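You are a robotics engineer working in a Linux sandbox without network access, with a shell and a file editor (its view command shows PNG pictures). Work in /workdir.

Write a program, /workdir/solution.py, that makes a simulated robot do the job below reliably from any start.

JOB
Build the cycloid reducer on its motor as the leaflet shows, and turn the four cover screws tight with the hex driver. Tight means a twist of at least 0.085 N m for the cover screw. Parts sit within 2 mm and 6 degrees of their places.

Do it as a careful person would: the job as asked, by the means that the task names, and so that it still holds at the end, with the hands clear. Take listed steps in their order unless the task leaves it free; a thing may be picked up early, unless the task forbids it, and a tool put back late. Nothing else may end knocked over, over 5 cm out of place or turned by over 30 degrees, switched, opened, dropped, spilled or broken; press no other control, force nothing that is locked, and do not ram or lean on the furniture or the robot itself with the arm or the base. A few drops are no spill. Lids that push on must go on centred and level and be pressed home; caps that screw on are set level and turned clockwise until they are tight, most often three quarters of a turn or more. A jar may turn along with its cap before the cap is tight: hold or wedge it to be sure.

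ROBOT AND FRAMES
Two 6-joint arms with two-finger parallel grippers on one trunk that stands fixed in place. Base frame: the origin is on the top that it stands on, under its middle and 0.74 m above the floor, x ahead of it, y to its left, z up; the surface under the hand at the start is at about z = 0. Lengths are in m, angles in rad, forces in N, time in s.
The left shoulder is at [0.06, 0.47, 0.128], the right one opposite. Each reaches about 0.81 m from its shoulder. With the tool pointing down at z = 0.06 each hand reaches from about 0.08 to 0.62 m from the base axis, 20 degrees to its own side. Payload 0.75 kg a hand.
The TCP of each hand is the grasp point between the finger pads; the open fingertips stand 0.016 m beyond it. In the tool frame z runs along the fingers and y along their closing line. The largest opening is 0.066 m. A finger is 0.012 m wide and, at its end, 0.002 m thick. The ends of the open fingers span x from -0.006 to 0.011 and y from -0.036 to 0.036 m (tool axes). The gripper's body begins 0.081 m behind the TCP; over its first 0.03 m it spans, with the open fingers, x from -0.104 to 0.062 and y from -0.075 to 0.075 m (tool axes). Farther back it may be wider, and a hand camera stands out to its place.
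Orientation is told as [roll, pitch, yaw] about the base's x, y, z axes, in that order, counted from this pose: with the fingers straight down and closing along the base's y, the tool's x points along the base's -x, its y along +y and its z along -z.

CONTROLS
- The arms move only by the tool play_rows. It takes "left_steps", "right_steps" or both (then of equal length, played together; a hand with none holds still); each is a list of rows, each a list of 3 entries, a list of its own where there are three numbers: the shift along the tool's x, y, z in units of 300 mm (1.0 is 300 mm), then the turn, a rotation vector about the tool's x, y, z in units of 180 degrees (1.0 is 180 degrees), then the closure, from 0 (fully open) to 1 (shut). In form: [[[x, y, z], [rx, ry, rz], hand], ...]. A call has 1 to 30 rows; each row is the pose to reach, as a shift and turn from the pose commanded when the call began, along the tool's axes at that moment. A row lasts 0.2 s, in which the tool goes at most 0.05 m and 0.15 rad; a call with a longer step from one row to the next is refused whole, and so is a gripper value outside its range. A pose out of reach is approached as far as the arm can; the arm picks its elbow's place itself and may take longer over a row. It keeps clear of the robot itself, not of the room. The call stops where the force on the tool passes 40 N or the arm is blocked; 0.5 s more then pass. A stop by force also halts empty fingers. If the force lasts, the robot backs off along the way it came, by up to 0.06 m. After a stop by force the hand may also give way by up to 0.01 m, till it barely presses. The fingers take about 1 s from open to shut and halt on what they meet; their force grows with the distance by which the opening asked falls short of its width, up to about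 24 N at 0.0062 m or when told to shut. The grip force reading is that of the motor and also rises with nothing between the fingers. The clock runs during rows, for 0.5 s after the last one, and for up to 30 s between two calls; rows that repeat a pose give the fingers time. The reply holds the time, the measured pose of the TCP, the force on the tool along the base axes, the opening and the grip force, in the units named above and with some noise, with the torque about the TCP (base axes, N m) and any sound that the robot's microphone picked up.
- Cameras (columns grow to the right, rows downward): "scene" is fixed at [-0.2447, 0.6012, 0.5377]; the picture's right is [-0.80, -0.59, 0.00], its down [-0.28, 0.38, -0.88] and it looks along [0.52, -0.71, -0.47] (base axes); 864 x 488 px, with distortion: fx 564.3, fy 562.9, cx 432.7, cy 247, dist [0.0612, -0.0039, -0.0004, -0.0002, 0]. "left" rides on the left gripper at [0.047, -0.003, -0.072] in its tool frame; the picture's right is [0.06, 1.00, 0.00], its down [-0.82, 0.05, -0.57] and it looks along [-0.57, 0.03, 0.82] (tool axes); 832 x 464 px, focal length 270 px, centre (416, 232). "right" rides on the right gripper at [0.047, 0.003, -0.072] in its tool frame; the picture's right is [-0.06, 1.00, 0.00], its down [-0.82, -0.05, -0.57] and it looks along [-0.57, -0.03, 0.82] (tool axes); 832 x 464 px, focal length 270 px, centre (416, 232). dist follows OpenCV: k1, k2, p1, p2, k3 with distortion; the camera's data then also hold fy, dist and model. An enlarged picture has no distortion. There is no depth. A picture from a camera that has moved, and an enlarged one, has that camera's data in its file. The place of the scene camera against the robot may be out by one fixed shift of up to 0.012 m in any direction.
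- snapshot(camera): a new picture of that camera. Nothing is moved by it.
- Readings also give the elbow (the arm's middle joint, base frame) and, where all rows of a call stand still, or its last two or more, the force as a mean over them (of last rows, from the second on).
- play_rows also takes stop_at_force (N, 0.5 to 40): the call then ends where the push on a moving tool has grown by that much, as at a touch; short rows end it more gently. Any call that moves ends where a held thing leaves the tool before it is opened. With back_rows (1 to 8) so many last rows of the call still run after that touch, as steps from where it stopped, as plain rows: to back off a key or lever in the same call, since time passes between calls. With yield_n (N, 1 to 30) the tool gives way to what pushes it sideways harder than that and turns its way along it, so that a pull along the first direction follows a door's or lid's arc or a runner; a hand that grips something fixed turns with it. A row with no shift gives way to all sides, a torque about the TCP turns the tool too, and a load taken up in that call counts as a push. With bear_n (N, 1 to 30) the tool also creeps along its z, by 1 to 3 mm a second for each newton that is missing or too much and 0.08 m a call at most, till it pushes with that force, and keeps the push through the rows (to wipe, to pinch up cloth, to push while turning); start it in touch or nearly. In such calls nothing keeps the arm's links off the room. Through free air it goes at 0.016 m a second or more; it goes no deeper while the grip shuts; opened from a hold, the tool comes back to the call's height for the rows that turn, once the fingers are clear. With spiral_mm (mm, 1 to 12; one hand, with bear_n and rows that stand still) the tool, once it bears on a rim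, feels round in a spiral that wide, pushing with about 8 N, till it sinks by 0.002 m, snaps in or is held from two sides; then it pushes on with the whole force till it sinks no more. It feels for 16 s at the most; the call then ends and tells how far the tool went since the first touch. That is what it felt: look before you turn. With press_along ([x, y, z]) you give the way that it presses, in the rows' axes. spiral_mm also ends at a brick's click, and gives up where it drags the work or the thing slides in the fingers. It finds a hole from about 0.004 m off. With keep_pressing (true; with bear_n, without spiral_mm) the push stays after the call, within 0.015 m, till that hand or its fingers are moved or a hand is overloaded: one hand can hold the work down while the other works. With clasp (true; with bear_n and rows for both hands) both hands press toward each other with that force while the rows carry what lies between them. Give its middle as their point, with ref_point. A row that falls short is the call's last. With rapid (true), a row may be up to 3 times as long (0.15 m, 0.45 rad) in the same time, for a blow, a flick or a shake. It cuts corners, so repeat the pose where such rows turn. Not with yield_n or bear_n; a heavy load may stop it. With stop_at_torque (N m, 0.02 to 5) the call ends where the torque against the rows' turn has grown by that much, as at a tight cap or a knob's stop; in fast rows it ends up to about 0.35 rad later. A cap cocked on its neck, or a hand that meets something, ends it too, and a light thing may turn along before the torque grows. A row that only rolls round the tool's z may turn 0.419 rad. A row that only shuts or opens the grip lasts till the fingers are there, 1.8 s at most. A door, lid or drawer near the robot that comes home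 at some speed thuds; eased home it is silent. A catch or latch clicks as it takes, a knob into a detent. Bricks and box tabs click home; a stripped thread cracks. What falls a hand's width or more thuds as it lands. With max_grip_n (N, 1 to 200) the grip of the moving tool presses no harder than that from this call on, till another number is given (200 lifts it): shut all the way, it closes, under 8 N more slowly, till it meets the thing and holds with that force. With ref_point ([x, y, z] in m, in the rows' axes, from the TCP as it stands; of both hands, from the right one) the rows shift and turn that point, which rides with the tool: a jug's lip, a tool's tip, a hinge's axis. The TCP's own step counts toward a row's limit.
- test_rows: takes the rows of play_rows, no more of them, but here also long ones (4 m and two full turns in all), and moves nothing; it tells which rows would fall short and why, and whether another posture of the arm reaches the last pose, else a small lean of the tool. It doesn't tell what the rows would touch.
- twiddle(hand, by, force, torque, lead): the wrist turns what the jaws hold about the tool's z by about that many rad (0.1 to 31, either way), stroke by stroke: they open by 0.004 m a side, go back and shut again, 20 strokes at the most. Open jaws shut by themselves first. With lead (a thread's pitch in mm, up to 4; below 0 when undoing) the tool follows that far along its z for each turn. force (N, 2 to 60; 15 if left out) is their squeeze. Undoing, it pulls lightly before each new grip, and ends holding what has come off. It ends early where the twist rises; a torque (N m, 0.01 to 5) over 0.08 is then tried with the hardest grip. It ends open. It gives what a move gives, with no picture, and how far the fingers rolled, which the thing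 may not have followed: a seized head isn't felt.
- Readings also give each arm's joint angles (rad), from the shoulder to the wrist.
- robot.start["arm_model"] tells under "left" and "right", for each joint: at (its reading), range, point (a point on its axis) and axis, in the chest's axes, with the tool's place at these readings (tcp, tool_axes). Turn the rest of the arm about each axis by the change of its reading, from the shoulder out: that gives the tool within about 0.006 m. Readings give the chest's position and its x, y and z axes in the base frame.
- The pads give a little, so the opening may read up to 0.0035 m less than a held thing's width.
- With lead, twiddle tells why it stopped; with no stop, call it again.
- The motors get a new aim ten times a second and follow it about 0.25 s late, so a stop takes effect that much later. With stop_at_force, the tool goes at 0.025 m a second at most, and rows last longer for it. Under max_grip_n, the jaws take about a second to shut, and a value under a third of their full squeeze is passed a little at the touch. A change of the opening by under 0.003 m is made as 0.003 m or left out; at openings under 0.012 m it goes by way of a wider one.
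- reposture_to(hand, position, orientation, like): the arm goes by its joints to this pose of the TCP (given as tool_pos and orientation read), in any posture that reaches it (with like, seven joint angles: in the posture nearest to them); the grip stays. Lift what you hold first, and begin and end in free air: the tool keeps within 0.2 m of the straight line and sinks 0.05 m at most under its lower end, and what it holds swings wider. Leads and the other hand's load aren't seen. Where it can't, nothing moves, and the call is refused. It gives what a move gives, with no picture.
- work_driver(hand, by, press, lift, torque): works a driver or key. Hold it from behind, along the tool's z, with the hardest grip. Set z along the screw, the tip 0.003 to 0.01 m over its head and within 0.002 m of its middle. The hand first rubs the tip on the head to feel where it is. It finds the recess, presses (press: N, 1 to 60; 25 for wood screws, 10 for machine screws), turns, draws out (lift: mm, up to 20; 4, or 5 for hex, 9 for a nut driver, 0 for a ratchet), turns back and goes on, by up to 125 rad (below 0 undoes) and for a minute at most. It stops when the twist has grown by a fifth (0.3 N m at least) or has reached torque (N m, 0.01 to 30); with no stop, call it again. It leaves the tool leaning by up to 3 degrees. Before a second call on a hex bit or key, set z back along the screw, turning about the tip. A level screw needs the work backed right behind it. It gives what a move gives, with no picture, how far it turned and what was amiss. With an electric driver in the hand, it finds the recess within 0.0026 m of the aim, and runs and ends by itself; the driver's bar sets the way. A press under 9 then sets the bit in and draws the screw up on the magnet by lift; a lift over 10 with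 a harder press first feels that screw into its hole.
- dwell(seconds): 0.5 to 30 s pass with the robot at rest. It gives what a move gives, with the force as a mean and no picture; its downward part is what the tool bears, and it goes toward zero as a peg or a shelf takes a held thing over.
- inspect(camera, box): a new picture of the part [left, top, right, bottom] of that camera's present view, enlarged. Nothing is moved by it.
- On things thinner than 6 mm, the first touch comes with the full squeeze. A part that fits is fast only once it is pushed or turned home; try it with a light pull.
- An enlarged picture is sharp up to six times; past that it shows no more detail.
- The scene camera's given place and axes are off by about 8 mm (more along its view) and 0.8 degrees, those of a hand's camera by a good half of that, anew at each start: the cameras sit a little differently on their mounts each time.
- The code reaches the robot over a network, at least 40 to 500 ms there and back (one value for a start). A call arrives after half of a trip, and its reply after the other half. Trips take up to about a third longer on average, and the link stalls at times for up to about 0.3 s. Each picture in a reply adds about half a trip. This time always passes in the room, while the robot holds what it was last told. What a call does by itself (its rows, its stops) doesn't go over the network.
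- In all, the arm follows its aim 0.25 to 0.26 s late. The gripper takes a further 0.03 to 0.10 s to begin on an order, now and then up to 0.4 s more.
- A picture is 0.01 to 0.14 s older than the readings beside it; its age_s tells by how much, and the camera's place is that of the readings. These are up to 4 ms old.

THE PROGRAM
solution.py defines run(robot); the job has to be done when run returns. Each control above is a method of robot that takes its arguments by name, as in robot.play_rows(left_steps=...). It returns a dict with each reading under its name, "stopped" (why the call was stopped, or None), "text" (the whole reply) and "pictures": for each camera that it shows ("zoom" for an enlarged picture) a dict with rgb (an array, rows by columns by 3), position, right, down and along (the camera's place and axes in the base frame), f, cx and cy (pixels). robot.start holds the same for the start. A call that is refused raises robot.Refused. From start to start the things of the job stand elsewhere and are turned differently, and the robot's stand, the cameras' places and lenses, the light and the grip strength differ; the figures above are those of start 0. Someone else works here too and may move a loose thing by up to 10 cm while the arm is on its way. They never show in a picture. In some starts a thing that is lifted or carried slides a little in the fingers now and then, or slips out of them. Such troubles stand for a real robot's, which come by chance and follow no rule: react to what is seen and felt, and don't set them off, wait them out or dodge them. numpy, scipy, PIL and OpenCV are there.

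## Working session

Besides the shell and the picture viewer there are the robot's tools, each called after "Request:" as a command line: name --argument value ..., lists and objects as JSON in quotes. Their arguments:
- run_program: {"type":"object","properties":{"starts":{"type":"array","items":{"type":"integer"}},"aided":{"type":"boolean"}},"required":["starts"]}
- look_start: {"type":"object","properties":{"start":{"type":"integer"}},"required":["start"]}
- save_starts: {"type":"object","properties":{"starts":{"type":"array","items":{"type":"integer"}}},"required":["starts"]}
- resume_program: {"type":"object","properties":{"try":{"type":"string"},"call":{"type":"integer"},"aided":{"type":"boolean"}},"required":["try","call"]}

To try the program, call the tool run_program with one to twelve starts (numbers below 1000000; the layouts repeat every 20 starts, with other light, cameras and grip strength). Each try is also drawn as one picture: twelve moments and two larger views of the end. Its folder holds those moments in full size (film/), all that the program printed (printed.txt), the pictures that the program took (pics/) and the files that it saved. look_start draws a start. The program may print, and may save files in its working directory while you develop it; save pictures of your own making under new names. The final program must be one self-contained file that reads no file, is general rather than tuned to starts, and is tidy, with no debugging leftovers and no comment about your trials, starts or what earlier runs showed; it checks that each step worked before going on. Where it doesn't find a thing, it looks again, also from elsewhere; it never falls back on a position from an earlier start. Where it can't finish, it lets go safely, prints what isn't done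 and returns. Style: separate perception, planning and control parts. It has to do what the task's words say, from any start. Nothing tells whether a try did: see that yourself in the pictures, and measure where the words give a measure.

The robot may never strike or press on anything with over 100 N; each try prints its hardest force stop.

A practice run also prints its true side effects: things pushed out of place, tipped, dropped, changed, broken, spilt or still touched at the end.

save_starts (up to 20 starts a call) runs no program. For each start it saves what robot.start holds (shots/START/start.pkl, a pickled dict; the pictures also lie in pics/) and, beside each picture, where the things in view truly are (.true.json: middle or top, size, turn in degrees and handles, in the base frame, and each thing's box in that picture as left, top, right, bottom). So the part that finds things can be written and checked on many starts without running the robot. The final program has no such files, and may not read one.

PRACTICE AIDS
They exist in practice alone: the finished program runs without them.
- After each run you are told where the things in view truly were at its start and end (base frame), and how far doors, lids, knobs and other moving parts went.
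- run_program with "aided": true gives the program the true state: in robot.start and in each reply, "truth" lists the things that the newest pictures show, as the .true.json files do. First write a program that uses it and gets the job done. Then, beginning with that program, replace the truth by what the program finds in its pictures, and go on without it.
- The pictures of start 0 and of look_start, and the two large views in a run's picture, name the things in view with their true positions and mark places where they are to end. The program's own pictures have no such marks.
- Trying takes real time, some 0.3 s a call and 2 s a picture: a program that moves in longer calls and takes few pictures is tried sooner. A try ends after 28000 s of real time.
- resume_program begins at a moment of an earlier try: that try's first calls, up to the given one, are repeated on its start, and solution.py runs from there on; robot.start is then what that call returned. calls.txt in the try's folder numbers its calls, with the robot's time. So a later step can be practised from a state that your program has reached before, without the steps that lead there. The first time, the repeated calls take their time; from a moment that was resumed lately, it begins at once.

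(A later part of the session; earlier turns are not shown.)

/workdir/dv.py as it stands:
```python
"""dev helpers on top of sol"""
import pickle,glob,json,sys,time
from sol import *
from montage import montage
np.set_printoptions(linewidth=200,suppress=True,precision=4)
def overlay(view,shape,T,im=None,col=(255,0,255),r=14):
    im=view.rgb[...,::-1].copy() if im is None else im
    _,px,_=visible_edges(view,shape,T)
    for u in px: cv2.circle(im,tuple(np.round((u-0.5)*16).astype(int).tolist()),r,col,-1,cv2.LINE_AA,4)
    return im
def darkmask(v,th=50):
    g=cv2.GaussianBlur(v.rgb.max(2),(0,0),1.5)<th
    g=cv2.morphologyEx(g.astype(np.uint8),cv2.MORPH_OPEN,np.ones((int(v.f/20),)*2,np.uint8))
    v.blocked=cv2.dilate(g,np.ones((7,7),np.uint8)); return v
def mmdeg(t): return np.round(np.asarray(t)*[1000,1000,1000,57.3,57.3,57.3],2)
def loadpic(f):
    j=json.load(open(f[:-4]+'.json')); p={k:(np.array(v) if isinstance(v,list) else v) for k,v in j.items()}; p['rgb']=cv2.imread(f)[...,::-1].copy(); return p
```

```bash
cd /workdir && ls && wc -l src/*.py ex.py solution.py && cat solution.py
```

```text
__pycache__
an1.py
ba0.py
build.py
devlib.py
dv.py
ex.py
exp.py
g2.py
g3.py
g4.py
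g5.py
g6.py
g7.py
g_finger.py
g_finger2.py
g_motor.py
geo.py
l1.py
l2.py
l3.py
montage.py
pics
runs
s1.py
s2.py
s3.py
s4.py
s5.py
s6.py
shots
sol.py
solution.py
src
start0
t1.py
t2.py
t3.py
t4.py
t5.py
t6.py
t7.py
t8.py
v
  108 src/a_math.py
  246 src/b_vision.py
  125 src/c_parts.py
  147 src/c_spot.py
   68 src/d_chain.py
   42 src/d_chain2.py
  148 src/e1_plan.py
   45 src/e2_scene.py
  135 src/f_arm.py
  215 ex.py
   24 solution.py
 1303 total
import sys
sys.path.insert(0,'/workdir')
from ex import *
from dv import overlay
def run(robot):
    L,R,M=setup(robot,1,(.27,.07));S=scene1(M);M0[0]=M;T=S.things;seat1(S,M,12)
    park(L);A=R;A.closure=1;held,_=pickle.load(open('/workdir/v/heldd.pkl','rb'));t=T[12];O=S.obstacles(t)
    held=see_driver(A,held)
    P=M@pose([*POSTS[2]*MM,.023]);top=P[:3,3]+.022*UP
    H=lambda y,z:pose(top+z*UP,rot_z(y))@inverse(held)
    y0=105*DEG;y1=y0-60*DEG
    A.travel(O,A.chain.reach(H(y0,.025)),apply(held,DRIVER.points));held=see_driver(A,held)
    A.glide(H(y0,.012),.004);v=A.look(top,.012);v.blocked[:]=0
    f=locate([v],head_shape(),[P],.003,[.002,.002,.0003,.02,.02,.001],.3*MM);print('head %.2f'%f.share,mmdeg(difference(f.pose,P)));cv2.imwrite('h.png',overlay(v,head_shape(),f.pose,overlay(v,DRIVER.shape,A.hand@held)))
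    top=apply(f.pose,[0,0,.022]);err=lambda y:mmdeg(difference(A.hand@held,pose(top,rot_z(y))))
    for k in range(4):
        A.settle(H(y0,.004),point=held[:3,3]);print('over',err(y0))
        A.glide(H(y0,-.006),.002);print('down',err(y0),st(A));sv('dn%d'%k,A.look(top,.012));print(screws(robot,'right'))
        n=round((y0-y1)/DEG/20)
        for j in range(n):
            y=y0-(j+1)*20*DEG;A.move([A.chain.reach(H(y+i*4*DEG,-.006)) for i in range(4,-1,-1)]);print(' turn',err(y),st(A),screws(robot,'right'))
        sv('tn%d'%k,A.look(top,.012))
        A.glide(H(y,.008),.004);print('up',err(y));held=see_driver(A,held)
        A.move([A.chain.reach(H(yy,.008)) for yy in np.linspace(y,y0,4*n+1)[1:]]);print('back',err(y0))
```

```bash
cd /workdir && cat src/a_math.py src/b_vision.py
```

```text
import functools
import math

import cv2
import numpy as np
from scipy.ndimage import gaussian_filter1d
from scipy.spatial.transform import Rotation

# ======================================================================================
# Geometry.  A pose is a 4 x 4 matrix; lengths are in m and angles in rad.
# ======================================================================================

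MM = 0.001
DEG = math.pi / 180
UP = np.array([0.0, 0.0, 1.0])
FINGERS_DOWN = np.diag([-1.0, 1.0, -1.0])


def rot(vector):
    return cv2.Rodrigues(np.asarray(vector, float))[0]


def rot_vector(matrix):
    return Rotation.from_matrix(matrix).as_rotvec()


def rot_y(angle):
    c, s = math.cos(angle), math.sin(angle)
    return np.array([[c, 0, s], [0, 1, 0], [-s, 0, c]])


def rot_z(angle):
    c, s = math.cos(angle), math.sin(angle)
    return np.array([[c, -s, 0], [s, c, 0], [0, 0, 1]])


def pose(position=(0, 0, 0), rotation=None):
    matrix = np.eye(4)
    matrix[:3, 3] = position
    if rotation is not None:
        matrix[:3, :3] = rotation
    return matrix


def inverse(matrix):
    return pose(-matrix[:3, :3].T @ matrix[:3, 3], matrix[:3, :3].T)


def apply(matrix, points):
    return np.asarray(points, float) @ matrix[:3, :3].T + matrix[:3, 3]


def shifted(matrix, shift):
    return pose(matrix[:3, 3] + shift, matrix[:3, :3])


def twist_pose(twist):
    return pose(twist[:3], rot(twist[3:]))


def pose_twist(matrix):
    return np.r_[matrix[:3, 3], rot_vector(matrix[:3, :3])]


def difference(goal, start):
    """Shift and turn from one pose to another, along the axes of the frame they are given in."""
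    return np.r_[goal[:3, 3] - start[:3, 3], rot_vector(goal[:3, :3] @ start[:3, :3].T)]


def between(start, goal, share):
    step = difference(goal, start) * share
    return pose(start[:3, 3] + step[:3], rot(step[3:]) @ start[:3, :3])


def norm(vector):
    return float(np.linalg.norm(vector))


def unit(vector):
    return np.asarray(vector, float) / max(norm(vector), 1e-12)


def wrap(angle, period=2 * math.pi):
    return (angle + period / 2) % period - period / 2


def heading(vector):
    return math.atan2(vector[1], vector[0])


def level(angle):
    return np.array([math.cos(angle), math.sin(angle), 0.0])


def angle_between(a, b):
    return math.atan2(norm(np.cross(a, b)), float(np.dot(a, b)))


def turn_onto(a, b):
    """The smallest rotation that takes direction a to direction b."""
    return rot(unit(np.cross(a, b)) * angle_between(a, b))


def hand_rotation(yaw, pitch=0.0):
    """Fingers down, leaning by pitch about their closing line, then turned by yaw."""
    return rot_z(yaw) @ rot_y(pitch) @ FINGERS_DOWN


# ======================================================================================
# Perception: pictures, edge models and their fit
# ======================================================================================


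class View:
    """One picture, with the pose of its camera (x right, y down, z along the view)."""

    def __init__(self, picture):
        self.rgb = picture["rgb"]
        self.height, self.width = self.rgb.shape[:2]
        self.f = float(picture["f"])
        self.middle = np.array([picture["cx"], picture["cy"]], float)
        left, _, right = np.linalg.svd(np.column_stack([picture[k] for k in ("right", "down", "along")]))
        self.camera = pose(picture["position"], left @ right)
        self.blocked = np.zeros((self.height, self.width), np.uint8)
        self._blurred = {}

    def pixels(self, in_camera):
        return self.middle + self.f * in_camera[..., :2] / np.maximum(in_camera[..., 2:], 1e-4)

    def project(self, points):
        return self.pixels(apply(inverse(self.camera), points))

    def ray(self, pixels):
        flat = (np.asarray(pixels, float) - self.middle) / self.f
        return np.concatenate([flat, np.ones_like(flat[..., :1])], -1) @ self.camera[:3, :3].T

    def on_level(self, pixels, height):
        """Where the rays through pixels meet the level plane at this height."""
        ray, eye = self.ray(pixels), self.camera[:3, 3]
        return eye + ray * (height - eye[2]) / np.minimum(ray[..., 2:], -1e-3)

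    def shows(self, pixels, margin=3):
        x, y = np.atleast_2d(pixels).T
        inside = (x > margin) & (x < self.width - margin) & (y > margin) & (y < self.height - margin)
        inside[inside] = self.blocked[y[inside].astype(int), x[inside].astype(int)] == 0
        return inside

    def block(self, pixels, grow=0):
        """Leaves the convex hull of these pixels out of all fits."""
        hull = cv2.convexHull(np.clip(pixels, -2e4, 2e4).astype(np.int32))
        cv2.fillConvexPoly(self.blocked, hull, 1)
        if grow >= 1:
            cv2.polylines(self.blocked, [hull], True, 1, int(2 * grow))

    def blurred(self, sigma):
        key = round(2 * math.log2(sigma))
        if key not in self._blurred:
            tone = np.sqrt(self.rgb.astype(np.float32) + 12) * 22
            self._blurred[key] = cv2.GaussianBlur(tone, (0, 0), 2 ** (key / 2))
        return self._blurred[key]

    def sample(self, pixels, sigma=0.7):
        at = (pixels - 0.5).astype(np.float32)
        return cv2.remap(self.blurred(sigma), at[..., 0], at[..., 1], cv2.INTER_LINEAR, borderMode=cv2.BORDER_REPLICATE)


class Shape:
    """The edges of a thing in its own frame, and upright cylinders that may hide them.  Given in mm."""

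    def __init__(self, spacing=1.0):
        self.spacing = spacing
        self.points, self.tangents = np.zeros((0, 3)), np.zeros((0, 3))
        self.walls, self.solids = [], []

    def path(self, corners):
        corners = np.asarray(corners, float)
        run = np.r_[0, np.cumsum(np.linalg.norm(np.diff(corners, axis=0), axis=1))]
        count = max(2, round(run[-1] / self.spacing))
        at = (np.arange(count) + 0.5) * run[-1] / count
        points, ahead, behind = (np.column_stack([np.interp(at + step, run, c) for c in corners.T])
                                 for step in (0, 0.2, -0.2))
        self.points = np.vstack([self.points, points * MM])
        self.tangents = np.vstack([self.tangents, (ahead - behind) / 0.4])
        return self

    def ring(self, radius, z, at=(0, 0), arc=(0, 2 * math.pi)):
        angles = np.linspace(*arc, 121)
        return self.path(np.column_stack([at[0] + radius * np.cos(angles), at[1] + radius * np.sin(angles),
                                          np.full(121, z)]))

    def solid(self, radius, low, high, at=(0, 0)):
        self.solids.append(np.array([*at, radius, low, high]) * MM)
        return self

    def cylinder(self, radius, low, high, at=(0, 0)):
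        self.walls.append(np.array([*at, radius, low, high]) * MM)
        return self.solid(radius, low, high, at)

    def add(self, other, placement):
        """Takes in another shape that stands upright at this pose."""
        self.points = np.vstack([self.points, apply(placement, other.points)])
        self.tangents = np.vstack([self.tangents, other.tangents @ placement[:3, :3].T])
        for mine, theirs in ((self.walls, other.walls), (self.solids, other.solids)):
            for x, y, radius, low, high in theirs:
                foot = apply(placement, [x, y, low])
                mine.append(np.array([foot[0], foot[1], radius, foot[2], foot[2] + high - low]))
        return self

    def hides(self, points, eye):
        if not self.solids or not len(points):
            return np.zeros(len(points), bool)
        x, y, radius, low, high = np.array(self.solids).T[:, :, None]
        slack = 0.1 * MM
        way = eye - points
        rise = np.where(np.abs(way[:, 2]) < 1e-9, 1e-9, way[:, 2])
        a, b = (low + slack - points[:, 2]) / rise, (high - slack - points[:, 2]) / rise
        enter, leave = np.maximum(np.minimum(a, b), 0), np.minimum(np.maximum(a, b), 1)
        dx, dy = points[:, 0] - x, points[:, 1] - y
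        nearest = -(dx * way[:, 0] + dy * way[:, 1]) / (way[:, 0] ** 2 + way[:, 1] ** 2 + 1e-12)
        nearest = np.minimum(np.maximum(nearest, enter), leave)
        gap = np.hypot(dx + nearest * way[:, 0], dy + nearest * way[:, 1])
        return ((leave > enter) & (gap < radius - slack)).any(0)

    def edges(self, eye):
        """Points and tangents of the edges and outlines that an eye at this place can see."""
        points, tangents = [self.points], [self.tangents]
        for x, y, radius, low, high in self.walls:
            way = eye[:2] - (x, y)
            if norm(way) > 1.5 * radius:
                heights = np.arange(low + 0.7 * MM, high - 0.4 * MM, self.spacing * MM)
                for side in (-1, 1):
                    rim = (x, y, 0) + radius * level(heading(way) + side * math.acos(radius / norm(way)))
                    points.append(rim + heights[:, None] * UP)
                    tangents.append(np.tile(UP, (len(heights), 1)))
        points, tangents = np.vstack(points), np.vstack(tangents)
        seen = ~self.hides(points, eye)
        return points[seen], tangents[seen]


def visible_edges(view, shape, placement):
    """The shape's edge points that the view shows, with their pixels and normals."""
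    local = inverse(view.camera) @ placement
    points, tangents = shape.edges(inverse(local)[:3, 3])
    pixels = view.pixels(apply(local, points))
    seen = view.shows(pixels) & (apply(local, points)[:, 2] > 0.02)
    points, pixels = points[seen], pixels[seen]
    along = view.pixels(apply(local, points + 0.1 * MM * tangents[seen])) - pixels
    along /= np.linalg.norm(along, axis=1, keepdims=True) + 1e-12
    return points, pixels, along[:, ::-1] * (-1, 1)


def nearest_edges(view, pixels, normals, reach):
    """For each pixel, how far along its normal the likeliest edge lies (nan where there is none)."""
    step = max(0.7, reach / 5)
    offsets = np.arange(-7, 8) * step
    line = pixels[:, None] + offsets[:, None] * normals[:, None]
    along = (normals[:, ::-1] * (-1.5, 1.5))[:, None]
    profile = sum(view.sample(line + k * along, step) for k in (-1, 0, 1)) / 3
    slope = np.linalg.norm(profile[:, 2:] - profile[:, :-2], axis=2)
    before, here, after = slope[:, :-2], slope[:, 1:-1], slope[:, 2:]
    offsets = offsets[2:-2]
    peak = (here >= before) & (here > after) & (here > 5)
    merit = peak * np.sqrt(here) * np.exp(-(offsets / reach) ** 2)
    pick = np.arange(len(pixels)), merit.argmax(1)
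    fine = 0.5 * (before[pick] - after[pick]) / np.minimum(before[pick] - 2 * here[pick] + after[pick], -1e-6)
    return np.where(merit[pick] > 0, offsets[pick[1]] + step * fine, np.nan)


class Fit:
    """A fitted pose, the share of its edges that were found, and the information in it (own frame)."""

    def __init__(self, placement, share=0.0, count=0, information=None):
        self.pose, self.share, self.count = placement, share, count
        self.information = np.zeros((6, 6)) if information is None else information


def fit_edges(views, shape, start, spread, reaches=(2.0, 1.4, 1.0, 0.7, 0.5, 0.35, 0.3), prior=None):
    """Moves the shape from start till its edges lie on those in the views.

    spread tells how far each of its three shifts and three turns may stray from the prior pose;
    reaches are the distances (mm) over which the edges are sought, round by round.
    """
    placement, prior = start, start if prior is None else prior
    stiffness = np.diag(1 / np.square(spread))
    for reach in reaches:
        rows, gaps, noises, count = [], [], [], 0
        for view in views:
            points, pixels, normals = visible_edges(view, shape, placement)
            if not len(points):
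                continue
            local = inverse(view.camera) @ placement
            in_camera = apply(local, points)
            per_mm = view.f * MM / np.median(in_camera[:, 2])
            found = nearest_edges(view, pixels, normals, max(reach * per_mm, 1.6))
            slant = -(normals * in_camera[:, :2]).sum(1) / in_camera[:, 2]
            pull = (np.column_stack([normals, slant]) * view.f / in_camera[:, 2:]) @ local[:3, :3]
            keep = ~np.isnan(found)
            rows.append(np.hstack([pull, np.cross(points, pull)])[keep])
            gaps.append(found[keep])
            noises.append(np.full(keep.sum(), max(reach * per_mm / 3.5, 0.45)))
            count += len(points)
        if sum(map(len, gaps)) < 10:
            return Fit(placement)
        noise = np.concatenate(noises)
        rows, gaps = np.vstack(rows) / noise[:, None], np.concatenate(gaps) / noise
        strayed, step = pose_twist(inverse(prior) @ placement), np.zeros(6)
        for width in (3.0, 2.0, 1.5, 1.0, 1.0, 1.0):
            weight = 0.15 / (1 + ((gaps - rows @ step) / width) ** 2)
            information = rows.T @ (rows * weight[:, None])
            step = np.linalg.solve(information + stiffness, rows.T @ (weight * gaps) - stiffness @ strayed)
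        placement = placement @ twist_pose(step)
    return Fit(placement, float((np.abs(gaps - rows @ step) < 1.6).sum() / count), count, information)


def search_edges(view, shape, guesses, reach, grain=1.0 * MM, keep=3):
    """The best few poses among the guesses, each slid across the view by up to reach."""
    eye = view.camera[:3, 3]
    depth = apply(inverse(view.camera), guesses[0][:3, 3])[2]
    shrink = max(1.0, grain * view.f / depth)
    size = round(view.width / shrink), round(view.height / shrink)
    small = cv2.resize(view.blurred(0.7), size, interpolation=cv2.INTER_AREA)
    gx, gy = (cv2.Sobel(small, cv2.CV_32F, *order) / 4 for order in ((1, 0), (0, 1)))
    free = cv2.resize(view.blocked, size, interpolation=cv2.INTER_NEAREST) == 0
    slope = np.sqrt((gx * gx + gy * gy).sum(2))
    strength = slope / (slope + 12) * free
    doubled = np.arctan2(2 * (gx * gy).sum(2), (gx * gx - gy * gy).sum(2))
    span = max(1, round(reach * view.f / depth / shrink))
    maps = [np.pad(cv2.GaussianBlur(strength * np.cos(doubled - k * math.pi / 4), (0, 0), 0.7), span)
            for k in range(8)]
    results = []
    for guess in guesses:
        _, pixels, normals = visible_edges(view, shape, guess)
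        stride = max(1, len(pixels) // 400)
        cells = (pixels[::stride] * size / (view.width, view.height)).astype(int)
        kinds = np.round(np.arctan2(normals[::stride, 1], normals[::stride, 0]) / (math.pi / 8)).astype(int) % 8
        score = np.zeros((2 * span + 1, 2 * span + 1), np.float32)
        for (x, y), kind in zip(cells, kinds):
            score += maps[kind][y:y + 2 * span + 1, x:x + 2 * span + 1]
        for _ in range(2):
            y, x = np.unravel_index(score.argmax(), score.shape)
            old = view.project(guess[:3, 3])
            swing = turn_onto(view.ray(old), view.ray(old + (np.array([x, y]) - span) * shrink))
            results.append((score[y, x] / (len(cells) + 20), pose(eye + swing @ (guess[:3, 3] - eye), guess[:3, :3])))
            score[max(0, y - 2):y + 3, max(0, x - 2):x + 3] = -np.inf
    return [placement for _, placement in sorted(results, key=lambda item: -item[0])[:keep]]


def locate(views, shape, guesses, reach, spread, grain=1.0 * MM, keep=3):
    """Searches round the guesses in the first view and returns the best fit to all views."""
    starts = search_edges(views[0], shape, guesses, reach, grain, keep)
    reaches = np.geomspace(2.5 * grain / MM, 0.3, 8)
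    return max((fit_edges(views, shape, start, spread, reaches) for start in starts), key=lambda fit: fit.share)
```

```bash
cd /workdir && cat src/c_parts.py src/c_spot.py
```

```text
# ======================================================================================
# Perception: the parts of the kit.  The motor's frame lies on its plate, x toward the first pin.
# ======================================================================================

PLATE_HEIGHT = 0.060
PINS = [44 * level(k * 2 * math.pi / 7)[:2] for k in range(7)]
POSTS = [np.array([52.0 * a, 52.0 * b]) for a, b in ((1, 1), (-1, 1), (-1, -1), (1, -1))]


def motor_shape(bare_pins=range(7), bare_shaft=True, bare_posts=True):
    shape = Shape(1.3)
    for turn in range(4):
        shape.path(np.array([[62.75, -44, 0], [62.75, 44, 0]]) @ rot_z(turn * math.pi / 2))
    for k, at in enumerate(PINS):
        if k in bare_pins:
            shape.ring(3, 0, at).cylinder(3, 0, 20, at)
        shape.ring(3, 20, at).ring(2, 21, at).solid(2, 19, 21, at)
    for at in POSTS:
        shape.cylinder(9, 0, 25.6, at)
        if bare_posts:
            shape.ring(9, 25.6, at).ring(6.25, 28, at).ring(4.1, 29, at).ring(3.1, 28, at).solid(6.25, 25, 28, at)
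    if bare_shaft:
        shape.cylinder(3, 16, 26).ring(3, 26).ring(2, 27).solid(4, 0, 16)
    return shape


def roller_shape():
    return Shape(0.6).cylinder(7, 0.8, 15.2).ring(7, 0.8).ring(7, 15.2).ring(6.2, 16).ring(4, 16).ring(3.2, 15.2)


def cam_shape():
    """x points from the cam's middle away from its bore."""
    shape = Shape(0.6).cylinder(12, 0.3, 16.7).ring(12, 0.3).ring(11.9, 17)
    return shape.ring(5.55, 17, (-3, 0), (-2.37, 2.37)).path([[-7, -3.7, 17], [-7, 3.7, 17]])


def disc_shape():
    """x points at a lobe."""
    turn = np.linspace(0, 2 * math.pi, 241)
    middle, outward = (44 * np.exp(1j * turn) + k * 3 * np.exp(7j * turn) for k in (1, 7))
    rim = middle - 7.5 * outward / np.abs(outward)
    shape = Shape(1.2).cylinder(16, 7.6, 15.9).ring(16, 15.9).ring(12.2, 15.9).solid(33.4, 0, 7.6)
    for height in (0, 7.6):
        shape.path(np.column_stack([rim.real, rim.imag, np.full(len(rim), height)]))
    for way in (level(k * math.pi / 3)[:2] for k in range(6)):
        shape.ring(6.55, 7.6, 24.5 * way).solid(10.4, 0, 7.6, 29 * way)
    return shape


def flange_shape(pins=True):
    """x points at a pin."""
    shape = Shape(1.0).solid(29.7, 16.5, 21.3).ring(29.7, 16.5).ring(29.7, 21.3)
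    shape.cylinder(12.45, 21.3, 49).ring(12.45, 49).ring(11.45, 50).ring(4.3, 50)
    for k in range(6 if pins else 0):
        shape.cylinder(3, 0.5, 16.5, 24.5 * level(k * math.pi / 3)[:2])
    return shape


def bearing_shape():
    return Shape(1.0).cylinder(21, 0.5, 11.4).ring(21, 11.4).ring(18.6, 12).ring(14.75, 12).ring(12.7, 11.6)


def cover_shape():
    """The arms lie on the diagonals, as the posts do."""
    shape = Shape(1.5).cylinder(25, 6.7, 19.8).ring(25, 19.9).ring(22.15, 20)
    for at in POSTS:
        way = heading(at)
        shape.ring(3.4, 6.7, at).ring(10.3, 6.7, at, (way - 1.5, way + 1.5))
        for side in (-1, 1):
            shape.path(np.array([[30, side * 12.25, 6.7], [73, side * 10.3, 6.7]]) @ rot_z(-way))
    return shape


def screw_shape():
    """z runs from the tip to the head."""
    return Shape(0.5).cylinder(2.9, 0.6, 16).cylinder(5, 16, 21.6).ring(2.4, 0).ring(5, 16.1).ring(5, 21.5)


def driver_shape():
    """z runs from the tip to the handle, x through a corner of the handle and of the bit."""
    shape = Shape(1.0).solid(13.2, 66, 122).solid(8.4, 60, 125.6).solid(5.6, 52, 60).solid(2.45, 0.7, 52)
    corners = np.array([level(k * math.pi / 3) for k in range(7)])
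    for radius, height in ((11.1, 126), (15.4, 122.4), (15.4, 66.5), (6.8, 52), (2.1, 0)):
        shape.path(radius * corners + height * UP)
    for corner in corners[:6]:
        shape.path([radius * corner + height * UP for radius, height in ((6.8, 52), (9.4, 61), (15.4, 66.5), (15.4, 122))])
        shape.path([2.89 * corner + height * UP for height in (0.8, 51)])
    return shape


def slab(low, high, radius, half=(0, 0), at=(0, 0), turn=0.0):
    """An upright block with rounded corners, from mm: its middle as a pose, its half sizes and its rounding."""
    return pose(np.array([*at, (low + high) / 2]) * MM, rot_z(turn)), np.array([*half, (high - low) / 2]) * MM, radius * MM


class Kind:
    """What is known of one kind of part; lengths are given in mm.

    period is the turn after which it looks the same (0 for a round thing).  The fingers take it where it is
    width across, with their tips at floor.
    """

    def __init__(self, name, shape, slabs, period, width, floor):
        self.name, self.shape, self.slabs, self.period = name, shape, slabs, period * DEG
        self.width, self.floor = width * MM, floor * MM
        rim = np.array([level(k * math.pi / 6) for k in range(12)])
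        self.points = np.vstack([apply(middle, rim * radius + np.sign(rim) * half * (share, share, 0) + end * half * UP)
                                 for middle, half, radius in slabs for end in (-1, 1)
                                 for share in ((1, 0.75, 0.5) if half[0] else (1,))])
        self.height = self.points[:, 2].max()
        self.middle = self.height / 2 * UP
        self.size = np.linalg.norm(self.points - self.middle, axis=1).max()


ROLLER = Kind("roller", roller_shape(), [slab(0, 16, 7)], 0, 14, 4.5)
CAM = Kind("cam", cam_shape(), [slab(0, 17, 12)], 360, 24, 6)
DISC = Kind("disc", disc_shape(), [slab(0, 7.6, 39.5), slab(0, 16.6, 16)], 60, 32, 9.6)
FLANGE = Kind("flange", flange_shape(), [slab(0, 21.3, 30), slab(0, 50, 12.5)], 60, 25, 31)
BEARING = Kind("bearing", bearing_shape(), [slab(0, 12, 21)], 0, 42, 3)
COVER = Kind("cover", cover_shape(), [slab(0, 6.8, 11.5, (72.5, 0), turn=k * math.pi / 4) for k in (1, 3)]
             + [slab(0, 6.8, 27.5), slab(0, 20, 25)], 90, 50, 9.5)
SCREW = Kind("screw", screw_shape(), [slab(0, 16, 3), slab(16, 22, 5)], 0, 10, 16.5)
DRIVER = Kind("driver", driver_shape(), [slab(0, 55, 3), slab(52, 66, 9), slab(66, 126, 15.4)], 60, 26.7, 85)


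# ======================================================================================
# Perception: the own fingers, and things on the bench by their colours
# ======================================================================================


def finger_outline(opening):
    """For each finger (mm, hand frame): outer root, outer tip, the two inner tips, inner root."""
    corners = np.array([[13.4, 12.9, -8.0], [8.6, 1.5, 17.0], [8.6, 0, 17.0], [-1.25, -0.1, 16.7], [-14.1, 3.5, -18.3]])
    return [(corners + (0, opening / 2 / MM, 0)) * (1, side, 1) for side in (-1, 1)]


def finger_shape(opening):
    shape = Shape(0.8)
    for outer_root, outer_tip, front, back, inner_root in finger_outline(opening):
        for a, b in ((outer_tip, outer_root), (front, back), (back, inner_root)):
            shape.path([a + 0.5 * unit(b - a), b - 0.5 * unit(b - a)])
    return shape


def block_fingers(view, hand, opening):
    for outer_root, outer_tip, front, back, inner_root in finger_outline(opening):
        shoulder = outer_tip + 0.6 * (outer_root - outer_tip)
        root = back + 2.1 * (inner_root - back)
        outward = (0, math.copysign(250, root[1]), 0)
        corners = np.array([shoulder + outward, shoulder, outer_tip, front, back, root, root + outward])
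        view.block(view.project(apply(hand, corners * MM)), grow=view.f / 130)


def colour_masks(view):
    """Which pixels have which colour, judged against the bench's green."""
    tone = np.log(cv2.GaussianBlur(view.rgb.astype(np.float32), (0, 0), 0.8) + 8)
    red, blue, light = tone[..., 0] - tone[..., 1], tone[..., 2] - tone[..., 1], tone[..., 1]
    green = (np.abs(red + blue + 0.26) < 0.13) & (np.abs(red - blue) < 0.22) & (light > 4.3) & (view.blocked == 0)
    bench = [np.median(c[green]) for c in (red, blue, light)] if green.mean() > 0.02 else [-0.12, -0.12, 5.1]
    red, blue, light = red - bench[0], blue - bench[1], light - bench[2]
    hue, chroma = np.degrees(np.arctan2(blue, red)), np.hypot(red, blue)
    masks = {
        "bench": (red + blue < 0.13) & (chroma < 0.2) & (light > -0.9),
        "brass": (np.abs(hue + 73) < 18) & (chroma > 0.35),
        "orange": (np.abs(hue + 40) < 15) & (chroma > 0.5),
        "red": (np.abs(hue + 2) < 18) & (chroma > 0.6),
        "blue": (np.abs(hue - 138) < 25) & (chroma > 0.4),
        "black": (light < -0.85) & (chroma < 0.45),
        "pale": (red + blue > 0.14) & (chroma < 0.4) & (light > -0.5),
    }
    masks.update(grey=~masks["bench"] & (chroma < 0.4), ground=masks["bench"] | masks["brass"], dull=~masks["pale"])
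    return {name: mask.astype(np.float32) for name, mask in masks.items()}


def annulus(inner, outer):
    return lambda x, y: (np.hypot(x, y) >= inner) & (np.hypot(x, y) <= outer)


def oblong(low, high, half):
    return lambda x, y: (x >= low) & (x <= high) & (np.abs(y) <= half)


def frame(inside, outside):
    return lambda x, y: outside(x, y) & ~inside(x, y)


def cross(reach, half):
    return lambda x, y: annulus(25, reach)(x, y) & (np.abs(np.abs(x) - np.abs(y)) < half * math.sqrt(2))


def screw_patch(x, y):
    return oblong(-11, 5, 2.3)(x, y) | oblong(5, 10.5, 4.3)(x, y)


# kind: half its size and the grain (mm), the turns to try, the least score, and its patches,
# each with colour, height (mm), region and weight.
PATTERNS = {
    "roller": (17, 1.0, [0], 0.45, [("brass", 16, annulus(4.0, 6.3), 1), ("bench", 8, annulus(12, 16), 1.5)]),
    "cam": (22, 1.5, [0], 0.45, [("red", 17, annulus(7, 11), 1), ("ground", 8, annulus(17, 21), 1)]),
    "disc": (50, 3.0, [0], 0.4, [("orange", 8, annulus(0, 38), 1), ("ground", 4, annulus(43, 49), 0.5)]),
    "flange": (46, 2.0, [0], 0.55, [("black", 16, annulus(0, 28), 2), ("ground", 16, annulus(36, 45), 1)]),
    "bearing": (32, 1.5, [0], 0.4, [("grey", 12, annulus(13, 20), 1), ("ground", 6, annulus(26, 31), 1.5),
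                                    ("bench", 6, annulus(0, 7), 0.3)]),
    "cover": (84, 3.0, np.arange(0, 90, 6), 0.5, [("blue", 5, cross(80, 8), 1), ("blue", 15, annulus(21, 26), 0.3)]),
    "screw": (20, 1.0, np.arange(0, 360, 15), 0.5,
              [("black", 4, screw_patch, 1), ("ground", 4, frame(oblong(-14, 14, 7), oblong(-18, 18, 11)), 2),
               ("ground", 4, frame(oblong(-11, 2, 4.2), oblong(-11, 2, 6.5)), 0.4)]),
    "driver": (26, 2.0, [0], 0.6, [("red", 128, annulus(8, 13), 1), ("ground", 128, annulus(20, 25), 0.15)]),
    "rack": (93, 3.0, np.arange(0, 180, 5), 0.55,
             [("brass", 20, oblong(-72, 72, 10), 1), ("bench", 10, frame(oblong(-90, 90, 20), oblong(-90, 90, 28)), 0.3)]),
    "motor": (104, 4.0, np.arange(0, 90, 10), 0.4, [("pale", 60, oblong(-60, 60, 60), 1), ("dull", 60, annulus(92, 104), 2)]),
}


def level_map(view, image, height, corner, grain, cells):
    """The image as it lies on a level plane; rows run along y and columns along x."""
    to_world = np.array([[grain, 0, corner[0]], [0, grain, corner[1]], [0, 0, height], [0, 0, 1]])
    lens = np.array([[view.f, 0, view.middle[0] - 0.5], [0, view.f, view.middle[1] - 0.5], [0, 0, 1]])
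    to_image = lens @ inverse(view.camera)[:3] @ to_world
    flat = cv2.warpPerspective(image, to_image, cells, flags=cv2.INTER_LINEAR | cv2.WARP_INVERSE_MAP)
    ahead = to_image[2, 0] * np.arange(cells[0]) + to_image[2, 1] * np.arange(cells[1])[:, None] + to_image[2, 2]
    return flat * (ahead > 0).astype(np.float32)


@functools.cache
def stencils(kind):
    """For each patch of a pattern, its kernels at all the turns."""
    half, grain, turns, _, patches = PATTERNS[kind]
    x, y = np.meshgrid(*[np.arange(-round(half / grain), round(half / grain) + 1) * grain] * 2)
    cos, sin = (f(np.radians(turns))[:, None, None] for f in (np.cos, np.sin))
    regions = [region(x * cos + y * sin, y * cos - x * sin) for _, _, region, _ in patches]
    return [(region / region.sum((1, 2), keepdims=True)).astype(np.float32) for region in regions]


def pattern_score(kind, maps, kernels):
    score = 1
    for layers, kernel, (_, _, _, weight) in zip(maps, kernels, PATTERNS[kind][4]):
        hits, shown = (cv2.filter2D(layer, -1, kernel, borderType=cv2.BORDER_CONSTANT) for layer in layers)
        score = score * np.maximum(hits / np.maximum(shown, 0.8), 0) ** weight
    return score


def spot(view, masks, kind):
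    """Places on the bench that look like this kind of thing, as (score, pose), the best first."""
    half, grain, turns, least, patches = PATTERNS[kind]
    eye, size = view.camera[:3, 3], round(half / grain)
    border = view.on_level([(x, y) for x in (0, view.width) for y in (0, view.height)], 0.0)[:, :2]
    corner = np.maximum(border.min(0) - half * MM, eye[:2] - 0.1 - 0.8 * eye[2])
    far = np.minimum(border.max(0) + half * MM, eye[:2] + 0.1 + 0.8 * eye[2])
    cells = tuple(np.maximum((far - corner) / (grain * MM), 4).astype(int).tolist())
    free = (view.blocked == 0).astype(np.float32)
    maps = [[level_map(view, image, height * MM, corner, grain * MM, cells) for image in (masks[colour] * free, free)]
            for colour, height, _, _ in patches]
    kernels = [kernel.mean(0) for kernel in stencils(kind)]
    rough = pattern_score(kind, maps, kernels)
    found = []
    for _ in range(12):
        row, column = np.unravel_index(rough.argmax(), rough.shape)
        if rough[row, column] < least * (0.4 if len(turns) > 1 else 1):
            break
        cv2.circle(rough, (int(column), int(row)), size, 0, -1)
        span = round(1.4 * size)
        top, left = max(0, row - span), max(0, column - span)
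        near = [[layer[top:row + span, left:column + span] for layer in layers] for layers in maps]
        scores = np.array([pattern_score(kind, near, kernels) for kernels in zip(*stencils(kind))])
        turn, row, column = np.unravel_index(scores.argmax(), scores.shape)
        place = pose([*(corner + np.array([left + column, top + row]) * grain * MM), 0], rot_z(turns[turn] * DEG))
        if scores.max() > least and all(norm(place[:2, 3] - other[:2, 3]) > 0.6 * half * MM for _, other in found):
            found.append((float(scores.max()), place))
    return sorted(found, key=lambda item: -item[0])
```

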